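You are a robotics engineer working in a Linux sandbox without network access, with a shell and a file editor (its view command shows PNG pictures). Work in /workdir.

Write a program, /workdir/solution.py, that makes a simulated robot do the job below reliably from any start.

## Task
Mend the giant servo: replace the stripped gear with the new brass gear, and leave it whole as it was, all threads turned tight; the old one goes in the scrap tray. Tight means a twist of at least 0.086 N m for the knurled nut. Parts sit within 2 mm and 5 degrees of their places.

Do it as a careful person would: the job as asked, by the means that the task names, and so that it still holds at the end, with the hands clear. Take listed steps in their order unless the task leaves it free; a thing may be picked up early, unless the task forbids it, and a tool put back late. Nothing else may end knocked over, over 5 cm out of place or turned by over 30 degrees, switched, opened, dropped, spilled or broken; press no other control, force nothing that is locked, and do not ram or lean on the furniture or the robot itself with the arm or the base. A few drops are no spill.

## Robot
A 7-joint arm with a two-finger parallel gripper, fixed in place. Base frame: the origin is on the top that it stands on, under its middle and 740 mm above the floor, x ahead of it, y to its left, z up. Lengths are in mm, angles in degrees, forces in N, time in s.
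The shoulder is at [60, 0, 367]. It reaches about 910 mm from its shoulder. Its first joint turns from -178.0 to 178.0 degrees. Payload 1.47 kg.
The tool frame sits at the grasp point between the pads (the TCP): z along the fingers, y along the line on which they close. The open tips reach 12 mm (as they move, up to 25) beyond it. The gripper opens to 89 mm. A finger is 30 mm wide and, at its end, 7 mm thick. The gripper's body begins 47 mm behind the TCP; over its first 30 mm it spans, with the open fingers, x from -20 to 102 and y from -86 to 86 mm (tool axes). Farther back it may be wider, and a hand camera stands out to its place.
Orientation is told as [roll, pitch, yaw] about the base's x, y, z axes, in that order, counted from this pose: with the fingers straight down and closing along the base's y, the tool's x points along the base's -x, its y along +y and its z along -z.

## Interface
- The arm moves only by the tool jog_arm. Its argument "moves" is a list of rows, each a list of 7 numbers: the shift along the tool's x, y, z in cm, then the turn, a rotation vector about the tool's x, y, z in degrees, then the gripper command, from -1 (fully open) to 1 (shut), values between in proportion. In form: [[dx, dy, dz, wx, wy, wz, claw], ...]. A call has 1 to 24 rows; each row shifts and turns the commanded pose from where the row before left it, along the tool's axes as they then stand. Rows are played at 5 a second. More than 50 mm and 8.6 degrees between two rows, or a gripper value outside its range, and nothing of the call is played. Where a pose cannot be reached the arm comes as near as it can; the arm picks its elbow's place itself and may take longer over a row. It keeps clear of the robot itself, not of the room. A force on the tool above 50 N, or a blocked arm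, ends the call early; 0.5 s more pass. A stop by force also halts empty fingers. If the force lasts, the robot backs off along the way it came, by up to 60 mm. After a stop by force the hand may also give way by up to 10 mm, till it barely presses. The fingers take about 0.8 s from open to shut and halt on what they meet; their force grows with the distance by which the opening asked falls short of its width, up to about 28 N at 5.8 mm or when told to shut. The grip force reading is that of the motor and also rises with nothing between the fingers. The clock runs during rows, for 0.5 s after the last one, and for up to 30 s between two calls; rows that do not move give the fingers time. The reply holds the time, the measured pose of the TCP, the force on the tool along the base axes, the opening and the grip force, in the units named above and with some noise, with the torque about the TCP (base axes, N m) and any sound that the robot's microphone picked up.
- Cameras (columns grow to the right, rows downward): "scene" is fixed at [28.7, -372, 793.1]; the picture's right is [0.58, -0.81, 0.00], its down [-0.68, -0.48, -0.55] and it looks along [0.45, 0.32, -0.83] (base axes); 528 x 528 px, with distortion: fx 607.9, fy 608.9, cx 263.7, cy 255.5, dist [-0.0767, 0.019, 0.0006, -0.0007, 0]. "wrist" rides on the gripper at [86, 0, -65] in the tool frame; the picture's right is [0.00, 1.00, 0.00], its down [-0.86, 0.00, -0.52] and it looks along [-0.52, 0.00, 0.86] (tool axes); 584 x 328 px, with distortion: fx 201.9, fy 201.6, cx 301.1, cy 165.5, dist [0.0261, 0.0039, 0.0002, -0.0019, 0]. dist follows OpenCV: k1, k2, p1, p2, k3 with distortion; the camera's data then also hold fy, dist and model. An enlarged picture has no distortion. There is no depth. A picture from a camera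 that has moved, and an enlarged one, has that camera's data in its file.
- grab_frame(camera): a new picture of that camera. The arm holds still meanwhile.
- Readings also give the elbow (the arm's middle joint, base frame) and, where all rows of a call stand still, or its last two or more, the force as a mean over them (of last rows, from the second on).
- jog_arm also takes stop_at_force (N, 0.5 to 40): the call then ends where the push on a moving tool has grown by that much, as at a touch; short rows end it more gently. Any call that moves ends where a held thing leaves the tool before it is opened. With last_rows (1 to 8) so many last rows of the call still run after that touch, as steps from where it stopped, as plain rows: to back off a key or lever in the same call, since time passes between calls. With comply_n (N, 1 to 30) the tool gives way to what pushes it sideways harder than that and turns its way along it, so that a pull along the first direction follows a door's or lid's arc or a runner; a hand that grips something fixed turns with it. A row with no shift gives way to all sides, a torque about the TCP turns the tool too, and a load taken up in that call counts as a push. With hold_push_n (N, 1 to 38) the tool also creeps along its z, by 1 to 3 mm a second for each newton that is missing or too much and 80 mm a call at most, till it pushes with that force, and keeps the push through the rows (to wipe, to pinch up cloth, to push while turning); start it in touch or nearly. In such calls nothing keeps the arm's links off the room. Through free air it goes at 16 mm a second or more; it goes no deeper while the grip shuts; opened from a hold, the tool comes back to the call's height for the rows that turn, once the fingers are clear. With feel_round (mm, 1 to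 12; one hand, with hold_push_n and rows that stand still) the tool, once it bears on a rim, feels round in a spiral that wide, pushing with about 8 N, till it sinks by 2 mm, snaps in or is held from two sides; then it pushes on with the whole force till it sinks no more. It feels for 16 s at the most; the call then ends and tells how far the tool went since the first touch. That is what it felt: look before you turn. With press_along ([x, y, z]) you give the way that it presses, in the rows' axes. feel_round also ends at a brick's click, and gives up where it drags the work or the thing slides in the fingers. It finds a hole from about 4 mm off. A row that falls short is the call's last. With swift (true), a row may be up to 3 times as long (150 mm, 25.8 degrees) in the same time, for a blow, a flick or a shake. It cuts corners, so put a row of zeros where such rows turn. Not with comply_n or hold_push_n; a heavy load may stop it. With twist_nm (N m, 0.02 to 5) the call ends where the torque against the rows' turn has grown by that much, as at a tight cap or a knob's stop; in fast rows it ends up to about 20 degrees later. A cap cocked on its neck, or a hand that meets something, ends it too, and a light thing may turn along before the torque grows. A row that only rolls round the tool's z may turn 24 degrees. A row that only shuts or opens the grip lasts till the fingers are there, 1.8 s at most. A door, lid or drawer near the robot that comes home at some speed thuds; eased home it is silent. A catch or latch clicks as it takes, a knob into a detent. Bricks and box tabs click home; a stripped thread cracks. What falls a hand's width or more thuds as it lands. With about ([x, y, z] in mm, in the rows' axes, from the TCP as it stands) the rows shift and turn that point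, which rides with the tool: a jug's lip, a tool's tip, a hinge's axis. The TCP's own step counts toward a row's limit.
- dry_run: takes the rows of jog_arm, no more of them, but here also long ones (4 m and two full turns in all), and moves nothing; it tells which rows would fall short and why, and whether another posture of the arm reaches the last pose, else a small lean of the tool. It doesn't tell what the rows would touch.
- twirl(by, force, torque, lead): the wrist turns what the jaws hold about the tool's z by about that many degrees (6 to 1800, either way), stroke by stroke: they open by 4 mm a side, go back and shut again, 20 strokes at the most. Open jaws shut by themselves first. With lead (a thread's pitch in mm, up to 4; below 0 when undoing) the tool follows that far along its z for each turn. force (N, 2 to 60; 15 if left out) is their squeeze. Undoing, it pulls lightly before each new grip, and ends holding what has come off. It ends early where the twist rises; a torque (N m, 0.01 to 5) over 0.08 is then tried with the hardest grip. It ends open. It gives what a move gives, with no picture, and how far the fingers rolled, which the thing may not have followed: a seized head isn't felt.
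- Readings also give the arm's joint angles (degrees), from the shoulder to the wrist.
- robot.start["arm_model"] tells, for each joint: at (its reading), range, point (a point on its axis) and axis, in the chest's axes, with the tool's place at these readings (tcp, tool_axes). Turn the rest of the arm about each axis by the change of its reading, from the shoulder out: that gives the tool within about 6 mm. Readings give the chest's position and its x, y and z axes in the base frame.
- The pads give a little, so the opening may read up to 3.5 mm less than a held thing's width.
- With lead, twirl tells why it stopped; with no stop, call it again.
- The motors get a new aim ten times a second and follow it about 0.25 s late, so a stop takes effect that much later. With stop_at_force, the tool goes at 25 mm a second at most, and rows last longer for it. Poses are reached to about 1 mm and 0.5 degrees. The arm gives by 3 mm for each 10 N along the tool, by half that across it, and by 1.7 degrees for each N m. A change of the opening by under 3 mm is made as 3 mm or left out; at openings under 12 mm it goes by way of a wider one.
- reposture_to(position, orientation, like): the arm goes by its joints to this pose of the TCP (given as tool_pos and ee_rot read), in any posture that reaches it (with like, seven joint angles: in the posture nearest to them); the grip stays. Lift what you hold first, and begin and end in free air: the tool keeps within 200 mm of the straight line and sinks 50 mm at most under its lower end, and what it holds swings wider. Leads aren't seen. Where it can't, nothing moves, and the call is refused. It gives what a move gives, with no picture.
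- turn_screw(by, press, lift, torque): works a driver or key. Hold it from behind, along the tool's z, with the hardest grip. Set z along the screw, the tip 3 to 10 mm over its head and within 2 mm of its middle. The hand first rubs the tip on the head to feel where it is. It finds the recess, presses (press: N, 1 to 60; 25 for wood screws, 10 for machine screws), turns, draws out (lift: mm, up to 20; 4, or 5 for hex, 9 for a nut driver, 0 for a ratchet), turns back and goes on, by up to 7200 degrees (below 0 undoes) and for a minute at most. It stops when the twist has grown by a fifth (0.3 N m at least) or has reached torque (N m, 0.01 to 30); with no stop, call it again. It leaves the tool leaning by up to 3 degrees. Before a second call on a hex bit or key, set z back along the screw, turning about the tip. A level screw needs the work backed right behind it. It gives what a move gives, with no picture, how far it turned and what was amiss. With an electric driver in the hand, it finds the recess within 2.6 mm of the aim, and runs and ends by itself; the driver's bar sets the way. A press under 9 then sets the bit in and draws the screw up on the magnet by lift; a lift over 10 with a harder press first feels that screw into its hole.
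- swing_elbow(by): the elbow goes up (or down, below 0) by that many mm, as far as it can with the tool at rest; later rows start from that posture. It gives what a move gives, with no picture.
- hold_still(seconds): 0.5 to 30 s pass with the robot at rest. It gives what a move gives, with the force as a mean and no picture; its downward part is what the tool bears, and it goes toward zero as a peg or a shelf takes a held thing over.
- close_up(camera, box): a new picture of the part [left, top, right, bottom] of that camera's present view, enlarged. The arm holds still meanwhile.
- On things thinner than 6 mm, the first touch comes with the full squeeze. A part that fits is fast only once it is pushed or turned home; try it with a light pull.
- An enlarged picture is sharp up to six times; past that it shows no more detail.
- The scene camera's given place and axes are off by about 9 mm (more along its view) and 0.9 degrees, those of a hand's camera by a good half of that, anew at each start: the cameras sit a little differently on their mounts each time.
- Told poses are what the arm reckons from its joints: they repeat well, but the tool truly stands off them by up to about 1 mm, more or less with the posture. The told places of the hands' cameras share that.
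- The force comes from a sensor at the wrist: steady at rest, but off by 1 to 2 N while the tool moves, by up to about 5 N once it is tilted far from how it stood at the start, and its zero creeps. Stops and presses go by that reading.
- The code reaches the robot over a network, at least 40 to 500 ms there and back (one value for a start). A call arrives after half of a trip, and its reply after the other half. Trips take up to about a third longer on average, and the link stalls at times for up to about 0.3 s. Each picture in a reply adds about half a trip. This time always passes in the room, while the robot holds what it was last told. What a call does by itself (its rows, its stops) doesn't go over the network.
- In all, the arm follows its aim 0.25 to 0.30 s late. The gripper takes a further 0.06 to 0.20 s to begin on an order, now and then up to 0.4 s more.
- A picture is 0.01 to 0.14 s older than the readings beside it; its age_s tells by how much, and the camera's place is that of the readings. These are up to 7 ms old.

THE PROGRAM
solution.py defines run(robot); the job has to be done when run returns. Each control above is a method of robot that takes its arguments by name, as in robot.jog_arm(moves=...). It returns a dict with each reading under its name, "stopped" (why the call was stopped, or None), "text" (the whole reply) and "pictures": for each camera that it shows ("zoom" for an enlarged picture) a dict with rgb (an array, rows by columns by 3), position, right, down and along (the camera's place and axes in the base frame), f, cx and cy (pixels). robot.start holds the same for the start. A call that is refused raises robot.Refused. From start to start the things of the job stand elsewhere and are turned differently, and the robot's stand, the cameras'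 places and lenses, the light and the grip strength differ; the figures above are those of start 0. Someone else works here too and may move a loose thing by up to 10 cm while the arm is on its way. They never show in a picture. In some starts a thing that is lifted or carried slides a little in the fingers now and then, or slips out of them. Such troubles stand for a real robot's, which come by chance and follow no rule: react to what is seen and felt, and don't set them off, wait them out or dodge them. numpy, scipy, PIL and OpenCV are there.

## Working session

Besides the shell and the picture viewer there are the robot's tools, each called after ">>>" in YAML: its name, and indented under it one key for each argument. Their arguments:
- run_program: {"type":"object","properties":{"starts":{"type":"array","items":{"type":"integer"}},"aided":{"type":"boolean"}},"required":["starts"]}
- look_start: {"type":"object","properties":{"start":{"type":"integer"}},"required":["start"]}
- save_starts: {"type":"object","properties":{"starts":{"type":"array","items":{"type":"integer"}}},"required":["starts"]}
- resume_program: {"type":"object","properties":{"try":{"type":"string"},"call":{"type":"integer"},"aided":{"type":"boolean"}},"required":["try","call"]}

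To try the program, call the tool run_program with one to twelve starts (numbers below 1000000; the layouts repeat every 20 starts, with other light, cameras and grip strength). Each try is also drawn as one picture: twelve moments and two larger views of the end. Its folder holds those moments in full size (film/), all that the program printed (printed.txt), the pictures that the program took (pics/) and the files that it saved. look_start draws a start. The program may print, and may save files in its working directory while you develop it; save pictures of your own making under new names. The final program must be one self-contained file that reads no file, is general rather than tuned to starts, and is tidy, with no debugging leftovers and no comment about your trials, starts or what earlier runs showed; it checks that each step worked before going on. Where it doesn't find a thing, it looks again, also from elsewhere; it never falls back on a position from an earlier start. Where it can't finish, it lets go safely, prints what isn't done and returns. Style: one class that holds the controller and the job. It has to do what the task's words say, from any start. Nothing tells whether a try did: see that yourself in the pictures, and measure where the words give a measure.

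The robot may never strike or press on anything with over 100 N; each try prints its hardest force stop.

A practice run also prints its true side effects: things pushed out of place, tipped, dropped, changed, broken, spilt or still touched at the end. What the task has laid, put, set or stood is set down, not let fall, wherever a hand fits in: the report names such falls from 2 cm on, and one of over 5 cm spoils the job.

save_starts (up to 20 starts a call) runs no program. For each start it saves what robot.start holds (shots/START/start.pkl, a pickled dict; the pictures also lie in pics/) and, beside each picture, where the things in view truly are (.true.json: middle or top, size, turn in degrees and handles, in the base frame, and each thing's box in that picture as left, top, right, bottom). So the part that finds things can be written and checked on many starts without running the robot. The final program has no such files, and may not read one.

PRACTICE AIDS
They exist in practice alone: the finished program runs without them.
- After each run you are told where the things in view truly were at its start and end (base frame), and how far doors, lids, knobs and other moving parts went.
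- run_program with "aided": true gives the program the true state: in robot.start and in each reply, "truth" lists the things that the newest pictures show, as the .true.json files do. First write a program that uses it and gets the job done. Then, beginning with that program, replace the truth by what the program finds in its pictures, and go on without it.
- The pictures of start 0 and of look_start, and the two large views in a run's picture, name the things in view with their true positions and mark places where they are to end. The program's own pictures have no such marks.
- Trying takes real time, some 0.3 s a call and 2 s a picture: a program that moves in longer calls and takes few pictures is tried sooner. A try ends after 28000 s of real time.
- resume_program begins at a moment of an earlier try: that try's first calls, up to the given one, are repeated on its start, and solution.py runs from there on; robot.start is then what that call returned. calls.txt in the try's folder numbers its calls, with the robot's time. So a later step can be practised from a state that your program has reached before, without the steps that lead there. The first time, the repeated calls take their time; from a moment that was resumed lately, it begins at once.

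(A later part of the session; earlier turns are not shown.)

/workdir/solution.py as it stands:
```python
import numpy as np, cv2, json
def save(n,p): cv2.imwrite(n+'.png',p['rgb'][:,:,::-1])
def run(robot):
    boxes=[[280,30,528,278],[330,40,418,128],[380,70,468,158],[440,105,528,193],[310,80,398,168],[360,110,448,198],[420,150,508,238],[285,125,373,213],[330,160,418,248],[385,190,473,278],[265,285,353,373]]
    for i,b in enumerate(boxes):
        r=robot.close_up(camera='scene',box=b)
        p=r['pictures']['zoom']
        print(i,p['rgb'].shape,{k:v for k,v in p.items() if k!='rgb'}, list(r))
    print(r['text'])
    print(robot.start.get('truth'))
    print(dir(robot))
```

```bash
cd /workdir; ls runs/003_start12/pics runs/003_start12; cat runs/003_start12/calls.txt; cat > mont.py <<'E'
import cv2,numpy as np,sys
def mont(files,out,cols=3,w=None):
    ims=[cv2.imread(f) if isinstance(f,str) else f for f in files]
    if w: ims=[cv2.resize(i,(w,int(i.shape[0]*w/i.shape[1])),interpolation=cv2.INTER_AREA if w<i.shape[1] else cv2.INTER_CUBIC) for i in ims]
    H=max(i.shape[0] for i in ims);W=max(i.shape[1] for i in ims)
    o=np.zeros((H*((len(ims)+cols-1)//cols),W*cols,3),np.uint8)
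    for k,i in enumerate(ims):
        i=i.copy()
        if isinstance(files[k],str): cv2.putText(i,files[k].split('/')[-1][:-4],(3,14),0,0.45,(255,0,255),1)
        o[k//cols*H:k//cols*H+i.shape[0],k%cols*W:k%cols*W+i.shape[1]]=i
    cv2.imwrite(out,o)
if __name__=='__main__':
    mont(sys.argv[4:],sys.argv[1],int(sys.argv[2]),int(sys.argv[3]) or None)
E
python3 mont.py my/a.png 4 0 $(ls runs/003_start12/pics/*zoom*.png)
```

```text
runs/003_start12:
calls.txt
film
film.png
pics
printed.txt
solution.py

runs/003_start12/pics:
000_scene.json
000_scene.png
000_wrist.json
000_wrist.png
001_zoom.json
001_zoom.png
002_zoom.json
002_zoom.png
003_zoom.json
003_zoom.png
004_zoom.json
004_zoom.png
005_zoom.json
005_zoom.png
006_zoom.json
006_zoom.png
007_zoom.json
007_zoom.png
008_zoom.json
008_zoom.png
009_zoom.json
009_zoom.png
010_zoom.json
010_zoom.png
011_zoom.json
011_zoom.png
1 0.1 s close_up
2 0.4 s close_up
3 0.8 s close_up
4 1.1 s close_up
5 1.4 s close_up
6 1.8 s close_up
7 2.1 s close_up
8 2.4 s close_up
9 2.7 s close_up
10 3.1 s close_up
11 3.5 s close_up
```

View /workdir/my/a.png

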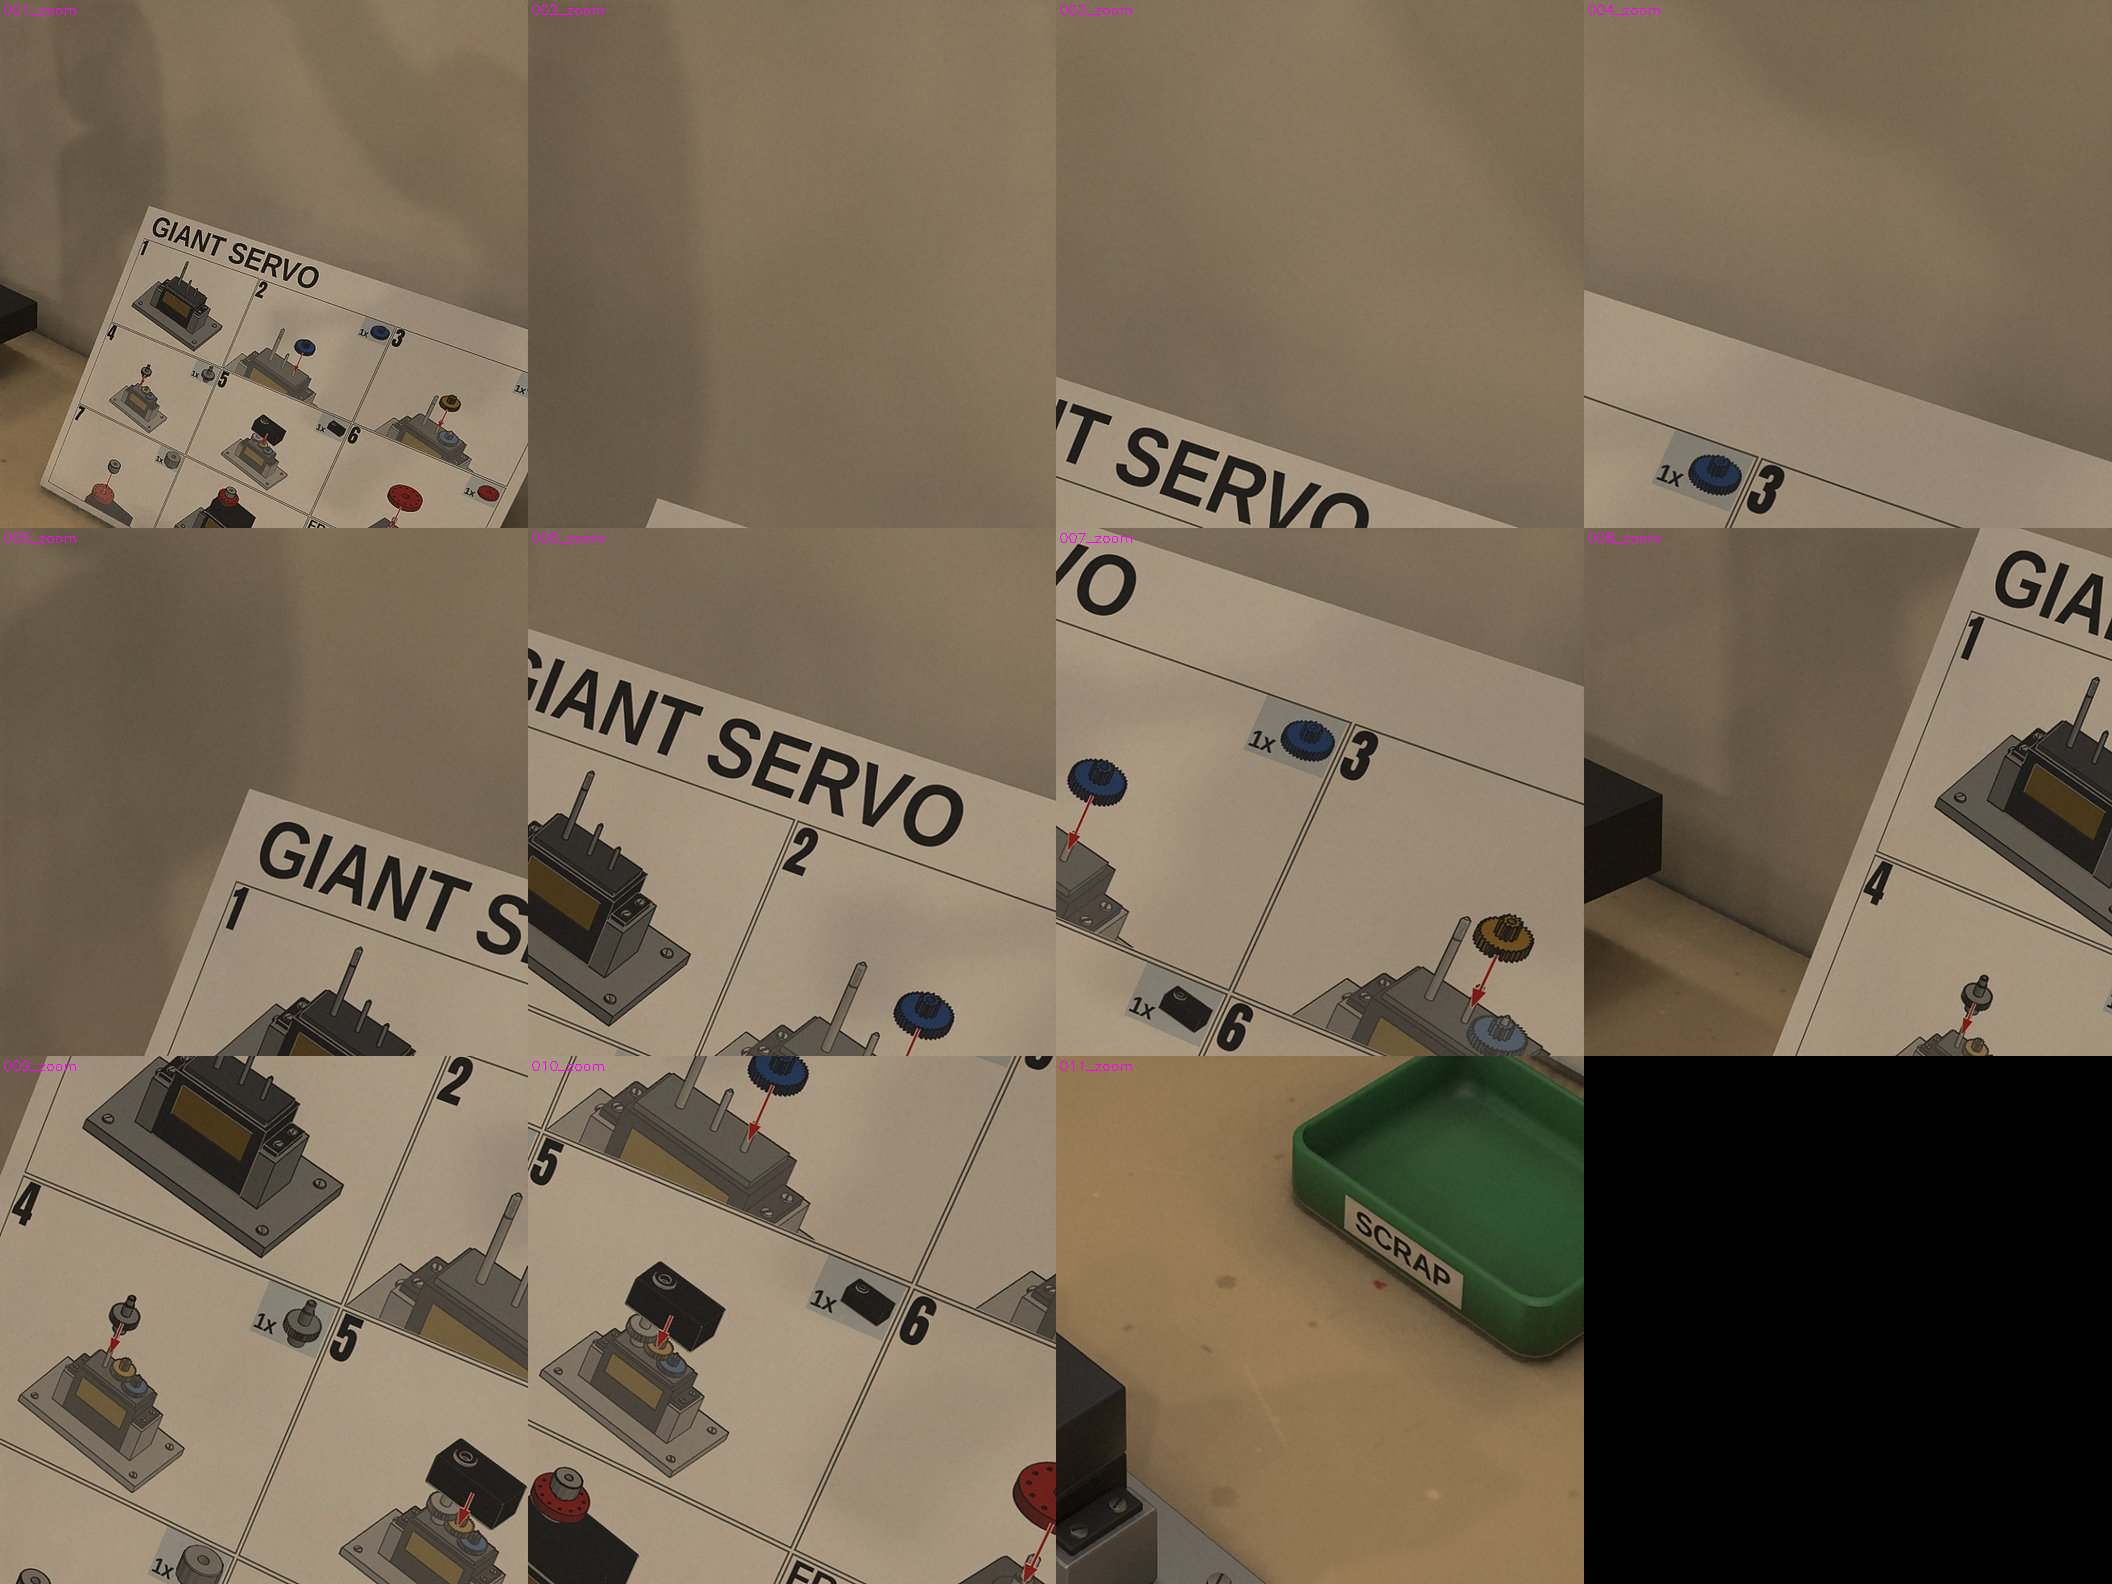

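```bash
cd /workdir; cat > lib0.py <<'E'
import numpy as np, cv2, json, time
from scipy.spatial.transform import Rotation as Rot
R0=np.diag([-1.,1.,-1.])
def rot_of(rpy): return Rot.from_euler('xyz',rpy,degrees=True).as_matrix()@R0
def down(yaw): return rot_of([0,0,yaw])
def project(p,P):
    P=np.atleast_2d(np.asarray(P,float))-p['position']
    x=P@p['right'];y=P@p['down'];z=P@p['along']
    x=x/z;y=y/z
    if 'dist' in p:
        k1,k2,p1,p2,k3=p['dist'];r=x*x+y*y;g=1+k1*r+k2*r*r+k3*r**3
        x,y=x*g+2*p1*x*y+p2*(r+2*x*x),y*g+p1*(r+2*y*y)+2*p2*x*y
    return np.stack([p['f']*x+p['cx'],p.get('fy',p['f'])*y+p['cy']],1)
class X:
    def __init__(s,robot):
        s.r=robot; s.last=robot.start; s.claw=-1; s.truth={}
        s.note(robot.start); s.cp=s.p.copy(); s.cR=s.R.copy()
        s.w=None
    def note(s,r):
        if 'tool_pos' in r:
            s.p=np.array(r['tool_pos'],float); s.R=rot_of(r['ee_rot']); s.last=r
        for t in r.get('truth') or []:
            if 'centre' in t: s.truth[t['name']]=t
        if 'wrist' in r.get('pictures',{}):
            w=r['pictures']['wrist']; s.wl=dict(w); s.wp=s.p.copy(); s.wR=s.R.copy()
        return r
    def say(s,tag,r=None):
        r=r or s.last
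        print(tag,'|',' '.join(l for l in r['text'].split('\n') if not l.startswith(('chest','elbow'))),'| stopped',r['stopped'],'| pics',list(r.get('pictures',{})))
    def gap(s,mm): return float(np.clip(1-2*mm/89.,-1,1))
    def rows(s,p,R,step=40,turn=8,claw=None,n=None,frm=None):
        p0,Ra=frm or (s.cp,s.cR)
        if claw is not None: s.claw=claw
        rv=Rot.from_matrix(Ra.T@R).as_rotvec(degrees=True)
        n=n or int(max(1,np.ceil(np.linalg.norm(p-p0)/step),np.ceil(np.linalg.norm(rv)/turn)))
        out=[];Rk=Ra
        for i in range(n):
            out.append([*(Rk.T@(p-p0)/n/10),*(rv/n),s.claw])
            Rk=Rk@Rot.from_rotvec(rv/n,degrees=True).as_matrix()
        return [[float(v) for v in r] for r in out]
    def go(s,p,R=None,step=40,turn=8,claw=None,tail=0,**kw):
        p=np.array(p,float); R=s.cR if R is None else R
        rows=s.rows(p,R,step,turn,claw)+[[0,0,0,0,0,0,s.claw]]*tail
        while rows:
            r=s.note(s.r.jog_arm(moves=rows[:24],**kw)); rows=rows[24:]
            if r['stopped']:
                s.cp=s.p.copy(); s.cR=s.R.copy(); return r
        s.cp=p;s.cR=R
        return r
    def grip(s,claw,n=1):
        s.claw=claw
        return s.note(s.r.jog_arm(moves=[[0,0,0,0,0,0,claw]]*n))
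    def sync(s): s.cp=s.p.copy(); s.cR=s.R.copy()
    def cam(s):
        w=s.r.start['pictures']['wrist'] if not hasattr(s,'wl') else s.wl
        D=s.R@s.wR.T; c=dict(w)
        c['position']=s.p+D@(w['position']-s.wp)
        for k in ('right','down','along'): c[k]=D@w[k]
        return c
    def zoom(s,P,half=30,cam='wrist'):
        c=s.cam() if cam=='wrist' else s.r.start['pictures']['scene']
        u,v=project(c,P)[0]
        d=(np.array(P)-c['position'])@c['along']; h=half*c['f']/d
        H,W=c['rgb'].shape[:2]; w=h*W/H
        u=np.clip(u,w,W-w); v=np.clip(v,h,H-h)
        r=s.note(s.r.close_up(camera=cam,box=[float(u-w),float(v-h),float(u+w),float(v+h)]))
        return r['pictures']['zoom']
E
cat > e1.py <<'E'
def run(robot):
    x=X(robot); T=x.truth
    n=np.array(T['knurled nut']['centre']); g=np.array(T['brass gear']['centre']); b=np.array(T['pin board']['centre'])
    x.go([n[0],n[1],170],down(0)); x.say('a')
    z=x.zoom(n,40); print(z['rgb'].shape,z['f'])
    x.go([n[0],n[1],120],down(0)); x.say('a')
    z=x.zoom(n,20); print(z['rgb'].shape,z['f'])
    x.note(robot.grab_frame(camera='wrist')); x.say('g')
    x.go([n[0],n[1],120],down(90)); x.say('a')
    z=x.zoom(n-[0,0,15],35); print(z['rgb'].shape,z['f'])
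    x.go([n[0],n[1]-60,120],down(90)); x.say('a')
    z=x.zoom(n-[-10,0,30],55); print(z['rgb'].shape,z['f'])
    z=x.zoom(n-[0,0,10],20); print(z['rgb'].shape,z['f'])
    x.go([g[0],g[1],120],down(0)); x.say('a')
    x.go([g[0],g[1],50],down(0)); x.say('a')
    z=x.zoom(g,15); print(z['rgb'].shape,z['f'])
    x.go([g[0],g[1],120],down(0)); x.say('a')
    x.go([b[0],b[1],120],down(90)); x.say('a')
    x.go([b[0],b[1],60],down(90)); x.say('a')
    z=x.zoom(b,55); print(z['rgb'].shape,z['f'])
    z=x.zoom(b+[18,0,3],15); print(z['rgb'].shape,z['f'])
    for c in (-0.5,0,0.5,0.8,1):
        x.grip(c); x.say('grip %s'%c)
    x.note(robot.grab_frame(camera='wrist')); x.say('g')
    x.zoom(x.p,25)
E
cat lib0.py e1.py > solution.py
```

```text
(no output)
```

>>> run_program:
  starts: [12]
  aided: true

```text
start 12: the program ran to its end; ended at 29 s after 25 calls; force stops 0; side effects: none; picture: runs/004_start12/film.png
truly, at the start (base frame, mm): brass gear middle [424.0, -286.0, 8.0], turned -145.0 degrees; round servo horn middle [464.0, -202.0, 78.0], turned 0.0 degrees; gear cover middle [480.0, -202.0, 60.0], turned 0.0 degrees; knurled nut middle [464.0, -202.0, 87.0], turned 0.0 degrees; scrap tray top [480.0, -2.0, 4.0], turned 0.0 degrees; pin board middle [270.0, -192.0, 9.0], turned 0.0 degrees; scrap tray middle [480.0, -2.0, 13.0], turned 0.0 degrees
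truly, at the end (base frame, mm): brass gear middle [424.0, -286.0, 8.0], turned -145.0 degrees; round servo horn middle [464.0, -202.0, 78.0], turned 0.0 degrees; gear cover middle [480.0, -202.0, 60.0], turned 0.0 degrees; knurled nut middle [464.0, -202.0, 87.0], turned 0.0 degrees; scrap tray top [480.0, -2.0, 4.0], turned 0.0 degrees; pin board middle [270.0, -192.0, 9.0], turned 0.0 degrees; scrap tray middle [480.0, -2.0, 13.0], turned 0.0 degrees; leaflet middle [511.0, 167.0, 133.0], turned 3.0 degrees
t the tool's z of: [150.0, -220.0] | stopped None | pics []
a | time: 21.1 tool_pos: [270.1, -192.2, 59.4] ee_rot: [0.1, -0.2, 90.0] wrist_force: [0.1, -0.1, 0.4] wrist_torque: [0.01, 0.01, 0.01] finger_gap: 88.7 finger_force: 0.0 joint angles: [-58.0, 12.2, 9.1, 163.9, -23.9, 4.7, 64.8] joints allow a turn about the tool's z of: [180.0, -280.0] | stopped None | pics []
(327, 584, 3) 430.5
(327, 584, 3) 1542.9
grip -0.5 | time: 23.4 tool_pos: [269.9, -192.1, 59.6] ee_rot: [0.0, -0.2, 90.0] wrist_force: [0.2, 0.1, 0.1] mean force: [0.19, 0.0, 0.05] wrist_torque: [0.0, 0.03, 0.01] finger_gap: 66.7 finger_force: 0.0 joint angles: [-58.2, 12.1, 9.3, 164.0, -23.7, 4.6, 64.5] joints allow a turn about the tool's z of: [180.0, -280.0] | stopped None | pics []
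grip 0 | time: 24.7 tool_pos: [269.9, -192.1, 59.5] ee_rot: [0.0, -0.2, 90.0] wrist_force: [0.2, 0.2, 0.0] mean force: [0.21, 0.03, 0.06] wrist_torque: [-0.02, 0.03, 0.01] finger_gap: 44.7 finger_force: 0.0 joint angles: [-58.2, 12.1, 9.3, 164.0, -23.8, 4.6, 64.6] joints allow a turn about the tool's z of: [180.0, -280.0] | stopped None | pics []
grip 0.5 | time: 26.0 tool_pos: [269.9, -192.1, 59.5] ee_rot: [0.0, -0.2, 90.0] wrist_force: [0.3, 0.0, 0.1] mean force: [0.23, 0.03, 0.06] wrist_torque: [0.0, 0.03, 0.0] finger_gap: 22.0 finger_force: 0.2 joint angles: [-58.1, 12.2, 9.2, 164.0, -23.8, 4.6, 64.6] joints allow a turn about the tool's z of: [180.0, -280.0] | stopped None | pics []
grip 0.8 | time: 27.4 tool_pos: [269.9, -192.1, 59.4] ee_rot: [0.0, -0.2, 90.0] wrist_force: [0.2, 0.0, -0.1] mean force: [0.2, 0.0, 0.06] wrist_torque: [0.02, 0.03, 0.0] finger_gap: 8.1 finger_force: 0.1 joint angles: [-58.1, 12.2, 9.2, 164.0, -23.8, 4.5, 64.6] joints allow a turn about the tool's z of: [180.0, -280.0] | stopped None | pics []
grip 1 | time: 28.7 tool_pos: [269.9, -192.1, 59.4] ee_rot: [0.0, -0.2, 90.0] wrist_force: [0.3, 0.1, 0.0] mean force: [0.22, -0.01, 0.03] wrist_torque: [-0.01, 0.04, 0.0] finger_gap: 0.0 finger_force: 22.2 joint angles: [-58.1, 12.2, 9.2, 164.0, -23.8, 4.5, 64.6] joints allow a turn about the tool's z of: [180.0, -280.0] | stopped None | pics []
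g | time: 28.7 tool_pos: [269.9, -192.1, 59.4] ee_rot: [0.0, -0.2, 90.0] wrist_force: [0.3, 0.1, 0.0] mean force: [0.22, -0.01, 0.03] wrist_torque: [-0.01, 0.04, 0.0] finger_gap: 0.0 finger_force: 22.2 joint angles: [-58.1, 12.2, 9.2, 164.0, -23.8, 4.5, 64.6] joints allow a turn about the tool's z of: [180.0, -280.0] | stopped None | pics []
```

```bash
cd /workdir; cat runs/004_start12/printed.txt | cut -c1-330 | head -24; python3 mont.py my/a.png 3 0 $(ls runs/004_start12/pics/*.png | tail -n +3); cat runs/004_start12/calls.txt | head -30
```

```text
a | time: 1.6 tool_pos: [464.7, -201.5, 170.6] ee_rot: [0.0, 0.2, 0.0] wrist_force: [-0.1, 0.1, 0.0] wrist_torque: [-0.03, -0.03, 0.01] finger_gap: 88.7 finger_force: 0.1 joint angles: [-40.7, 11.6, 14.2, 131.7, -4.7, 37.3, 157.0] joints allow a turn about the tool's z of: [20.0, -360.0] | stopped None | pics []
(327, 584, 3) 705.9
a | time: 3.1 tool_pos: [464.1, -201.9, 120.1] ee_rot: [0.1, 0.1, 0.0] wrist_force: [-0.1, 0.0, 0.1] wrist_torque: [0.01, -0.02, 0.0] finger_gap: 88.7 finger_force: 0.0 joint angles: [-39.0, 18.8, 12.0, 132.5, -7.8, 29.5, 159.1] joints allow a turn about the tool's z of: [60.0, -360.0] | stopped None | pics []
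(327, 584, 3) 1061.1
g | time: 3.1 tool_pos: [464.1, -201.9, 120.1] ee_rot: [0.1, 0.1, 0.0] wrist_force: [-0.1, 0.0, 0.1] wrist_torque: [0.01, -0.02, 0.0] finger_gap: 88.7 finger_force: 0.0 joint angles: [-39.0, 18.8, 12.0, 132.5, -7.8, 29.5, 159.1] joints allow a turn about the tool's z of: [60.0, -360.0] | stopped None | pics []
a | time: 7.2 tool_pos: [464.1, -201.4, 119.9] ee_rot: [0.0, 0.2, 90.2] wrist_force: [0.0, 0.0, 0.1] wrist_torque: [-0.01, 0.0, 0.01] finger_gap: 88.7 finger_force: 0.1 joint angles: [-57.0, 21.1, 29.3, 132.2, -20.5, 30.7, 78.3] joints allow a turn about the tool's z of: [150.0, -280.0] | stopped None | pics []
(327, 584, 3) 664.2
a | time: 8.7 tool_pos: [463.9, -261.1, 119.4] ee_rot: [0.0, 0.0, 90.1] wrist_force: [0.2, 0.1, 0.0] wrist_torque: [0.01, 0.04, 0.01] finger_gap: 88.7 finger_force: 0.1 joint angles: [-59.7, 25.1, 26.4, 125.5, -20.1, 33.4, 71.4] joints allow a turn about the tool's z of: [160.0, -270.0] | stopped None | pics []
(327, 584, 3) 556.0
(327, 584, 3) 1384.3
a | time: 12.5 tool_pos: [424.3, -285.7, 120.4] ee_rot: [0.0, -0.3, -0.2] wrist_force: [0.1, -0.4, 0.1] wrist_torque: [0.05, 0.02, 0.01] finger_gap: 88.7 finger_force: 0.1 joint angles: [-48.9, 20.1, 10.3, 130.3, -6.8, 29.9, 146.9] joints allow a turn about the tool's z of: [70.0, -360.0] | stopped None | pics []
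a | time: 14.4 tool_pos: [424.1, -285.3, 50.3] ee_rot: [0.0, -0.2, 0.0] wrist_force: [0.2, 0.0, 0.0] wrist_torque: [0.01, 0.03, 0.01] finger_gap: 88.7 finger_force: 0.0 joint angles: [-45.7, 31.1, 6.5, 128.9, -9.2, 20.2, 148.6] joints allow a turn about the tool's z of: [80.0, -360.0] | stopped None | pics []
(327, 584, 3) 1497.9
a | time: 16.7 tool_pos: [424.1, -286.4, 119.3] ee_rot: [0.0, -0.1, 0.0] wrist_force: [0.2, 0.0, 0.0] wrist_torque: [0.0, 0.04, 0.01] finger_gap: 88.7 finger_force: 0.0 joint angles: [-49.4, 20.3, 10.7, 130.1, -7.2, 30.0, 147.0] joints allow a turn about the tool's z of: [70.0, -360.0] | stopped None | pics []
a | time: 19.9 tool_pos: [269.8, -191.8, 119.8] ee_rot: [-0.1, -0.1, 90.1] wrist_force: [0.2, 0.5, -0.3] wrist_torque: [-0.06, 0.04, 0.0] finger_gap: 88.7 finger_force: 0.1 joint angles: [-58.8, -6.3, 18.0, 166.6, 6.2, 19.5, 43.1] joints allow a turn about the tool's z of: [150.0, -220.0] | stopped None | pics []
a | time: 21.1 tool_pos: [270.1, -192.2, 59.4] ee_rot: [0.1, -0.2, 90.0] wrist_force: [0.1, -0.1, 0.4] wrist_torque: [0.01, 0.01, 0.01] finger_gap: 88.7 finger_force: 0.0 joint angles: [-58.0, 12.2, 9.1, 163.9, -23.9, 4.7, 64.8] joints allow a turn about the tool's z of: [180.0, -280.0] | stopped None | pics []
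(327, 584, 3) 430.5
(327, 584, 3) 1542.9
grip -0.5 | time: 23.4 tool_pos: [269.9, -192.1, 59.6] ee_rot: [0.0, -0.2, 90.0] wrist_force: [0.2, 0.1, 0.1] mean force: [0.19, 0.0, 0.05] wrist_torque: [0.0, 0.03, 0.01] finger_gap: 66.7 finger_force: 0.0 joint angles: [-58.2, 12.1, 9.3, 164.0, -23.7, 4.6, 64.5] joints allow a turn about the tool's z of: [180.0, -280.0] | stop
grip 0 | time: 24.7 tool_pos: [269.9, -192.1, 59.5] ee_rot: [0.0, -0.2, 90.0] wrist_force: [0.2, 0.2, 0.0] mean force: [0.21, 0.03, 0.06] wrist_torque: [-0.02, 0.03, 0.01] finger_gap: 44.7 finger_force: 0.0 joint angles: [-58.2, 12.1, 9.3, 164.0, -23.8, 4.6, 64.6] joints allow a turn about the tool's z of: [180.0, -280.0] | stop
grip 0.5 | time: 26.0 tool_pos: [269.9, -192.1, 59.5] ee_rot: [0.0, -0.2, 90.0] wrist_force: [0.3, 0.0, 0.1] mean force: [0.23, 0.03, 0.06] wrist_torque: [0.0, 0.03, 0.0] finger_gap: 22.0 finger_force: 0.2 joint angles: [-58.1, 12.2, 9.2, 164.0, -23.8, 4.6, 64.6] joints allow a turn about the tool's z of: [180.0, -280.0] | stopp
grip 0.8 | time: 27.4 tool_pos: [269.9, -192.1, 59.4] ee_rot: [0.0, -0.2, 90.0] wrist_force: [0.2, 0.0, -0.1] mean force: [0.2, 0.0, 0.06] wrist_torque: [0.02, 0.03, 0.0] finger_gap: 8.1 finger_force: 0.1 joint angles: [-58.1, 12.2, 9.2, 164.0, -23.8, 4.5, 64.6] joints allow a turn about the tool's z of: [180.0, -280.0] | stoppe
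grip 1 | time: 28.7 tool_pos: [269.9, -192.1, 59.4] ee_rot: [0.0, -0.2, 90.0] wrist_force: [0.3, 0.1, 0.0] mean force: [0.22, -0.01, 0.03] wrist_torque: [-0.01, 0.04, 0.0] finger_gap: 0.0 finger_force: 22.2 joint angles: [-58.1, 12.2, 9.2, 164.0, -23.8, 4.5, 64.6] joints allow a turn about the tool's z of: [180.0, -280.0] | stop
g | time: 28.7 tool_pos: [269.9, -192.1, 59.4] ee_rot: [0.0, -0.2, 90.0] wrist_force: [0.3, 0.1, 0.0] mean force: [0.22, -0.01, 0.03] wrist_torque: [-0.01, 0.04, 0.0] finger_gap: 0.0 finger_force: 22.2 joint angles: [-58.1, 12.2, 9.2, 164.0, -23.8, 4.5, 64.6] joints allow a turn about the tool's z of: [180.0, -280.0] | stopped N
1 1.6 s jog_arm
2 1.9 s close_up
3 3.1 s jog_arm
4 3.3 s close_up
5 3.6 s grab_frame
6 7.2 s jog_arm
7 7.4 s close_up
8 8.7 s jog_arm
9 8.9 s close_up
10 9.2 s close_up
11 12.5 s jog_arm
12 14.4 s jog_arm
13 14.6 s close_up
14 16.7 s jog_arm
15 19.9 s jog_arm
16 21.1 s jog_arm
17 21.3 s close_up
18 21.8 s close_up
19 23.4 s jog_arm
20 24.7 s jog_arm
21 26.0 s jog_arm
22 27.4 s jog_arm
23 28.7 s jog_arm
24 28.9 s grab_frame
25 29.2 s close_up
```

View /workdir/my/a.png

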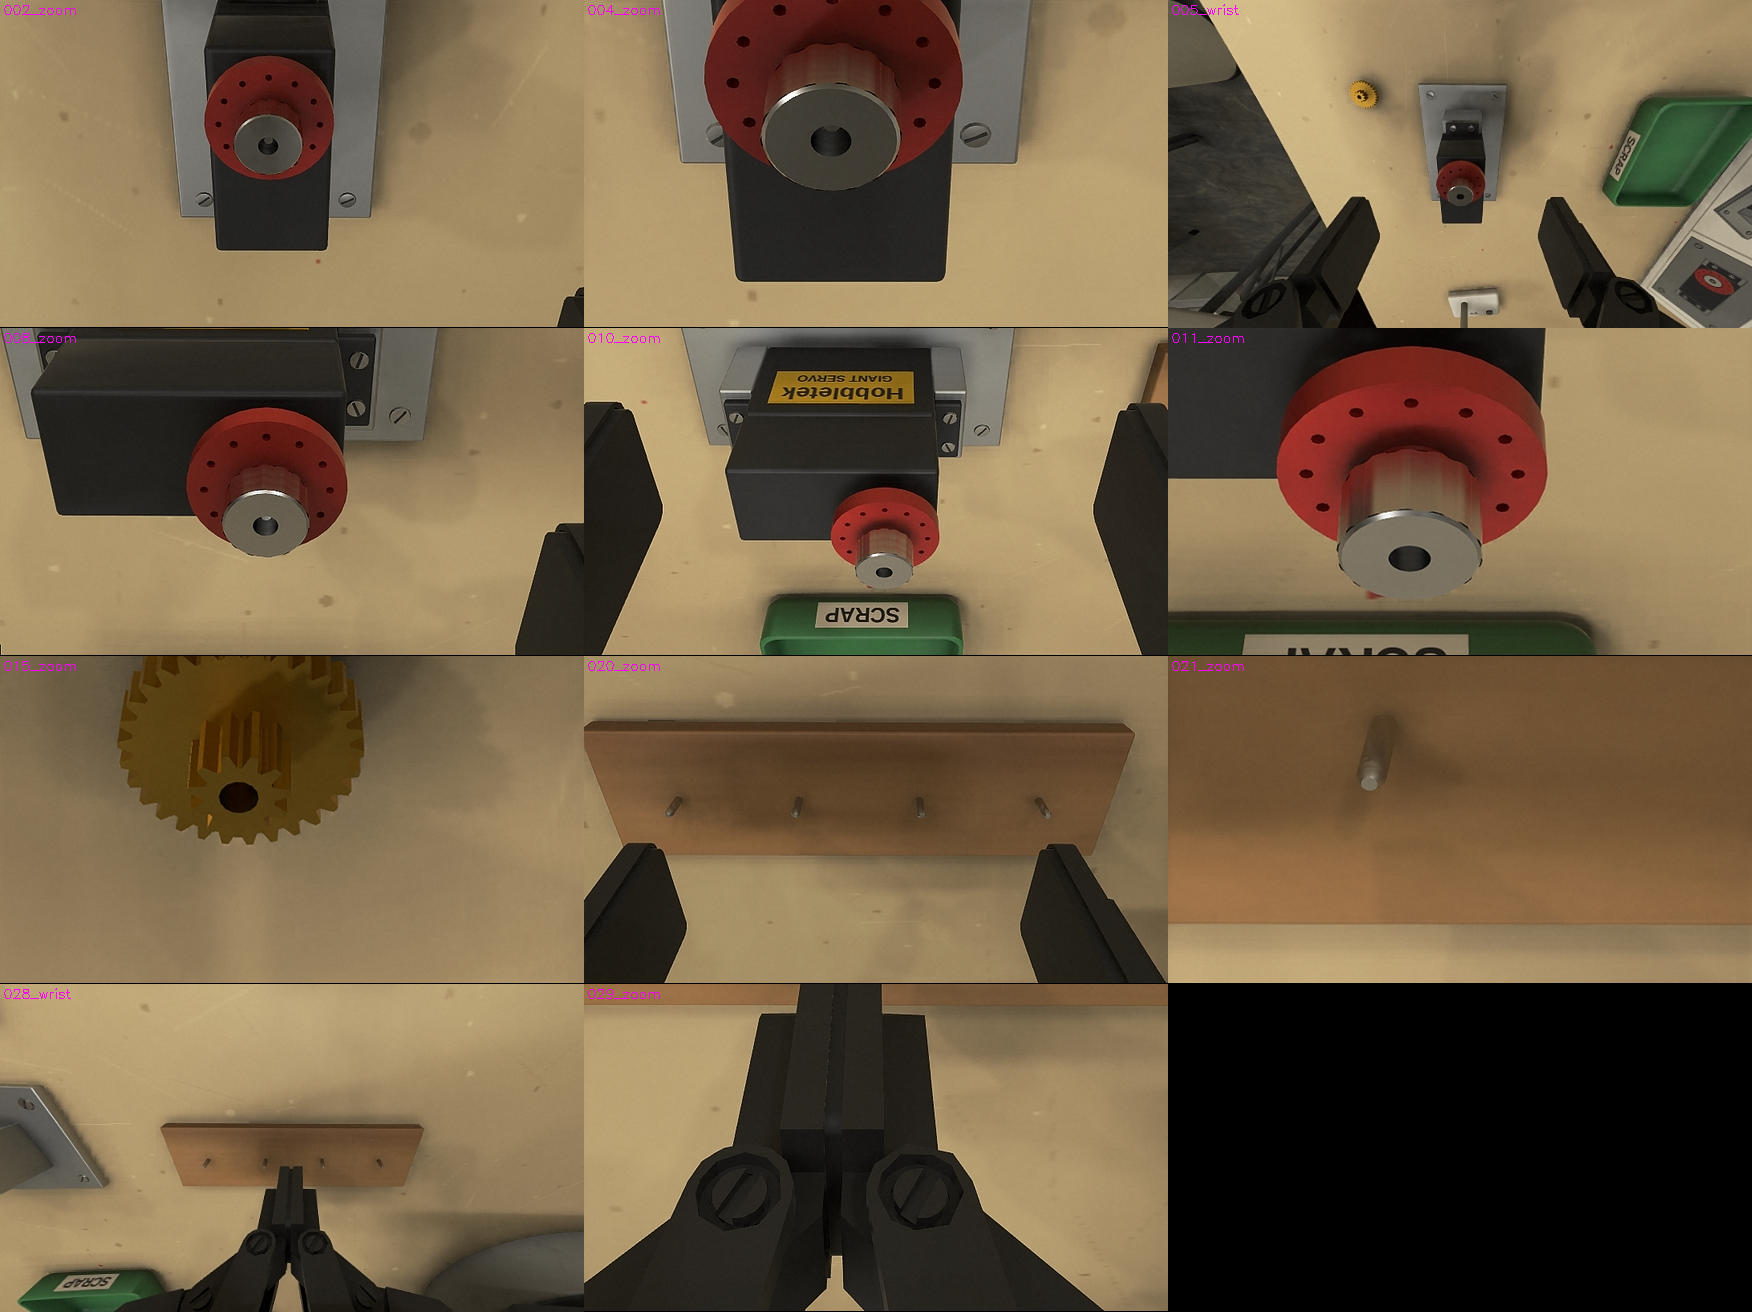

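```bash
cd /workdir; cat > e2.py <<'E'
def run(robot):
    x=X(robot); T=x.truth
    n=np.array(T['knurled nut']['centre'])+[0,0,0]
    x.go([n[0],n[1],150],down(60),claw=x.gap(30)); x.say('a')
    x.go([n[0],n[1],109.5],step=10,stop_at_force=5,tail=2); x.say('b')
    x.zoom(n,22)
    x.grip(1,3); x.say('grip')
    x.zoom(n,22); print(T['knurled nut'])
    for i in range(5):
        r=x.note(robot.twirl(by=-360,lead=-0.7,force=20)); x.say('twirl')
        x.zoom(n,22); print(T['knurled nut'],T['round servo horn'])
        if r['finger_force']>5: break
E
cat lib0.py e2.py > solution.py
```

```text
(no output)
```

>>> run_program:
  starts: [12]
  aided: true

```text
start 12: the program ran to its end; ended at 173 s after 15 calls; force stops 0; side effects: none; picture: runs/005_start12/film.png
truly, at the start (base frame, mm): brass gear middle [424.0, -286.0, 8.0], turned -145.0 degrees; round servo horn middle [464.0, -202.0, 78.0], turned 0.0 degrees; gear cover middle [480.0, -202.0, 60.0], turned 0.0 degrees; knurled nut middle [464.0, -202.0, 87.0], turned 0.0 degrees; scrap tray top [480.0, -2.0, 4.0], turned 0.0 degrees; pin board middle [270.0, -192.0, 9.0], turned 0.0 degrees; scrap tray middle [480.0, -2.0, 13.0], turned 0.0 degrees
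truly, at the end (base frame, mm): brass gear middle [424.0, -286.0, 8.0], turned -145.0 degrees; round servo horn middle [464.0, -202.0, 78.0], turned 0.0 degrees; gear cover middle [480.0, -202.0, 60.0], turned 0.0 degrees; knurled nut middle [464.0, -202.0, 91.0], turned -6.0 degrees; scrap tray top [480.0, -2.0, 4.0], turned 0.0 degrees; pin board middle [270.0, -192.0, 9.0], turned 0.0 degrees; scrap tray middle [480.0, -2.0, 13.0], turned 0.0 degrees; small battery light middle [780.0, -182.0, 50.0], turned 98.0 degrees; leaflet middle [511.0, 167.0, 133.0], turned 3.0 degrees
32.0, 32.0, 8.0], 'yaw': 0.0, 'tilt': 0, 'foot_top_z': [74.0, 82.0]}
twirl | time: 66.9 tool_pos: [463.6, -200.9, 112.1] ee_rot: [0.1, -0.5, -119.2] wrist_force: [0.1, -0.1, -0.3] mean force: [0.16, -0.03, -0.1] wrist_torque: [0.01, 0.02, 0.01] finger_gap: 24.1 finger_force: 0.1 joint angles: [-51.8, 21.4, 24.2, 132.4, -19.0, 29.1, -73.1] fingers rolled: -360.0 strokes: 4 | stopped None | pics []
{'name': 'knurled nut', 'centre': [464.0, -202.0, 89.0], 'size': [16.0, 16.0, 11.0], 'yaw': -7.0, 'tilt': 0, 'foot_top_z': [83.0, 94.0]} {'name': 'round servo horn', 'centre': [464.0, -202.0, 78.0], 'size': [32.0, 32.0, 8.0], 'yaw': 0.0, 'tilt': 0, 'foot_top_z': [74.0, 82.0]}
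twirl | time: 102.5 tool_pos: [463.3, -200.9, 113.3] ee_rot: [0.3, -0.8, -118.8] wrist_force: [0.1, 0.0, -0.2] mean force: [0.23, -0.09, -0.23] wrist_torque: [0.0, 0.01, 0.0] finger_gap: 24.1 finger_force: 0.1 joint angles: [-44.9, 20.2, 17.7, 132.8, -14.5, 28.4, -76.7] fingers rolled: -360.0 strokes: 4 | stopped None | pics []
{'name': 'knurled nut', 'centre': [464.0, -202.0, 89.0], 'size': [16.0, 16.0, 11.0], 'yaw': -6.0, 'tilt': 0, 'foot_top_z': [84.0, 95.0]} {'name': 'round servo horn', 'centre': [464.0, -202.0, 78.0], 'size': [32.0, 32.0, 8.0], 'yaw': 0.0, 'tilt': 0, 'foot_top_z': [74.0, 82.0]}
twirl | time: 137.8 tool_pos: [463.6, -200.6, 114.1] ee_rot: [0.3, -0.9, -118.5] wrist_force: [0.2, 0.0, -0.3] mean force: [0.23, 0.02, -0.15] wrist_torque: [0.0, 0.02, -0.01] finger_gap: 24.1 finger_force: 0.1 joint angles: [-42.5, 19.7, 15.5, 132.9, -12.8, 28.3, -78.1] fingers rolled: -360.0 strokes: 4 | stopped None | pics []
{'name': 'knurled nut', 'centre': [464.0, -202.0, 90.0], 'size': [16.0, 16.0, 11.0], 'yaw': -6.0, 'tilt': 0, 'foot_top_z': [85.0, 96.0]} {'name': 'round servo horn', 'centre': [464.0, -202.0, 78.0], 'size': [32.0, 32.0, 8.0], 'yaw': 0.0, 'tilt': 0, 'foot_top_z': [74.0, 82.0]}
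twirl | time: 172.9 tool_pos: [463.0, -201.5, 115.2] ee_rot: [0.4, -0.9, -118.4] wrist_force: [0.2, 0.5, -0.2] mean force: [0.22, 0.33, -0.35] wrist_torque: [-0.07, 0.03, 0.0] finger_gap: 24.1 finger_force: 0.0 joint angles: [-42.3, 19.5, 15.2, 133.0, -12.6, 28.3, -78.5] fingers rolled: -360.0 strokes: 4 | stopped None | pics []
{'name': 'knurled nut', 'centre': [464.0, -202.0, 91.0], 'size': [16.0, 16.0, 11.0], 'yaw': -6.0, 'tilt': 0, 'foot_top_z': [85.0, 96.0]} {'name': 'round servo horn', 'centre': [464.0, -202.0, 78.0], 'size': [32.0, 32.0, 8.0], 'yaw': 0.0, 'tilt': 0, 'foot_top_z': [74.0, 82.0]}
```

```bash
cd /workdir; cat > last.sh <<'E'
d=$(ls -d runs/* | sort | tail -1); echo $d
E
d=$(bash last.sh); cat $d/printed.txt | sed 's/joint angles[^]]*]//' | cut -c1-700; python3 mont.py my/a.png 3 0 $(ls $d/pics/*.png | tail -n +3)
```

```text
a | time: 2.4 tool_pos: [464.5, -201.4, 149.8] ee_rot: [0.3, 0.0, 60.0] wrist_force: [-0.3, 0.0, 0.3] wrist_torque: [-0.01, -0.05, 0.01] finger_gap: 30.4 finger_force: 0.1  joints allow a turn about the tool's z of: [80.0, -310.0] | stopped None | pics []
b | time: 5.2 tool_pos: [464.1, -201.5, 109.4] ee_rot: [0.2, 0.0, 59.9] wrist_force: [0.0, 0.2, 0.0] mean force: [0.1, 0.0, -0.02] wrist_torque: [-0.03, 0.0, 0.01] finger_gap: 30.4 finger_force: 0.0  joints allow a turn about the tool's z of: [120.0, -310.0] | stopped None | pics []
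grip | time: 7.5 tool_pos: [463.6, -201.1, 109.4] ee_rot: [0.3, 0.0, 59.9] wrist_force: [-2.8, 1.7, 1.1] mean force: [-1.22, 0.71, 0.58] wrist_torque: [-0.03, 0.04, 0.05] finger_gap: 15.7 finger_force: 27.6  joints allow a turn about the tool's z of: [120.0, -310.0] | stopped None | pics []
{'name': 'knurled nut', 'centre': [464.0, -202.0, 87.0], 'size': [16.0, 16.0, 11.0], 'yaw': 0.0, 'tilt': 0, 'foot_top_z': [82.0, 93.0]}
twirl | time: 31.6 tool_pos: [463.6, -200.8, 111.2] ee_rot: [0.2, -0.2, -119.7] wrist_force: [0.1, 0.2, 0.0] mean force: [0.04, 0.21, -0.09] wrist_torque: [-0.04, 0.01, 0.0] finger_gap: 24.1 finger_force: 0.0  fingers rolled: -360.0 strokes: 3 | stopped None | pics []
{'name': 'knurled nut', 'centre': [464.0, -202.0, 88.0], 'size': [16.0, 16.0, 11.0], 'yaw': -7.0, 'tilt': 0, 'foot_top_z': [83.0, 94.0]} {'name': 'round servo horn', 'centre': [464.0, -202.0, 78.0], 'size': [32.0, 32.0, 8.0], 'yaw': 0.0, 'tilt': 0, 'foot_top_z': [74.0, 82.0]}
twirl | time: 66.9 tool_pos: [463.6, -200.9, 112.1] ee_rot: [0.1, -0.5, -119.2] wrist_force: [0.1, -0.1, -0.3] mean force: [0.16, -0.03, -0.1] wrist_torque: [0.01, 0.02, 0.01] finger_gap: 24.1 finger_force: 0.1  fingers rolled: -360.0 strokes: 4 | stopped None | pics []
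{'name': 'knurled nut', 'centre': [464.0, -202.0, 89.0], 'size': [16.0, 16.0, 11.0], 'yaw': -7.0, 'tilt': 0, 'foot_top_z': [83.0, 94.0]} {'name': 'round servo horn', 'centre': [464.0, -202.0, 78.0], 'size': [32.0, 32.0, 8.0], 'yaw': 0.0, 'tilt': 0, 'foot_top_z': [74.0, 82.0]}
twirl | time: 102.5 tool_pos: [463.3, -200.9, 113.3] ee_rot: [0.3, -0.8, -118.8] wrist_force: [0.1, 0.0, -0.2] mean force: [0.23, -0.09, -0.23] wrist_torque: [0.0, 0.01, 0.0] finger_gap: 24.1 finger_force: 0.1  fingers rolled: -360.0 strokes: 4 | stopped None | pics []
{'name': 'knurled nut', 'centre': [464.0, -202.0, 89.0], 'size': [16.0, 16.0, 11.0], 'yaw': -6.0, 'tilt': 0, 'foot_top_z': [84.0, 95.0]} {'name': 'round servo horn', 'centre': [464.0, -202.0, 78.0], 'size': [32.0, 32.0, 8.0], 'yaw': 0.0, 'tilt': 0, 'foot_top_z': [74.0, 82.0]}
twirl | time: 137.8 tool_pos: [463.6, -200.6, 114.1] ee_rot: [0.3, -0.9, -118.5] wrist_force: [0.2, 0.0, -0.3] mean force: [0.23, 0.02, -0.15] wrist_torque: [0.0, 0.02, -0.01] finger_gap: 24.1 finger_force: 0.1  fingers rolled: -360.0 strokes: 4 | stopped None | pics []
{'name': 'knurled nut', 'centre': [464.0, -202.0, 90.0], 'size': [16.0, 16.0, 11.0], 'yaw': -6.0, 'tilt': 0, 'foot_top_z': [85.0, 96.0]} {'name': 'round servo horn', 'centre': [464.0, -202.0, 78.0], 'size': [32.0, 32.0, 8.0], 'yaw': 0.0, 'tilt': 0, 'foot_top_z': [74.0, 82.0]}
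twirl | time: 172.9 tool_pos: [463.0, -201.5, 115.2] ee_rot: [0.4, -0.9, -118.4] wrist_force: [0.2, 0.5, -0.2] mean force: [0.22, 0.33, -0.35] wrist_torque: [-0.07, 0.03, 0.0] finger_gap: 24.1 finger_force: 0.0  fingers rolled: -360.0 strokes: 4 | stopped None | pics []
{'name': 'knurled nut', 'centre': [464.0, -202.0, 91.0], 'size': [16.0, 16.0, 11.0], 'yaw': -6.0, 'tilt': 0, 'foot_top_z': [85.0, 96.0]} {'name': 'round servo horn', 'centre': [464.0, -202.0, 78.0], 'size': [32.0, 32.0, 8.0], 'yaw': 0.0, 'tilt': 0, 'foot_top_z': [74.0, 82.0]}
```

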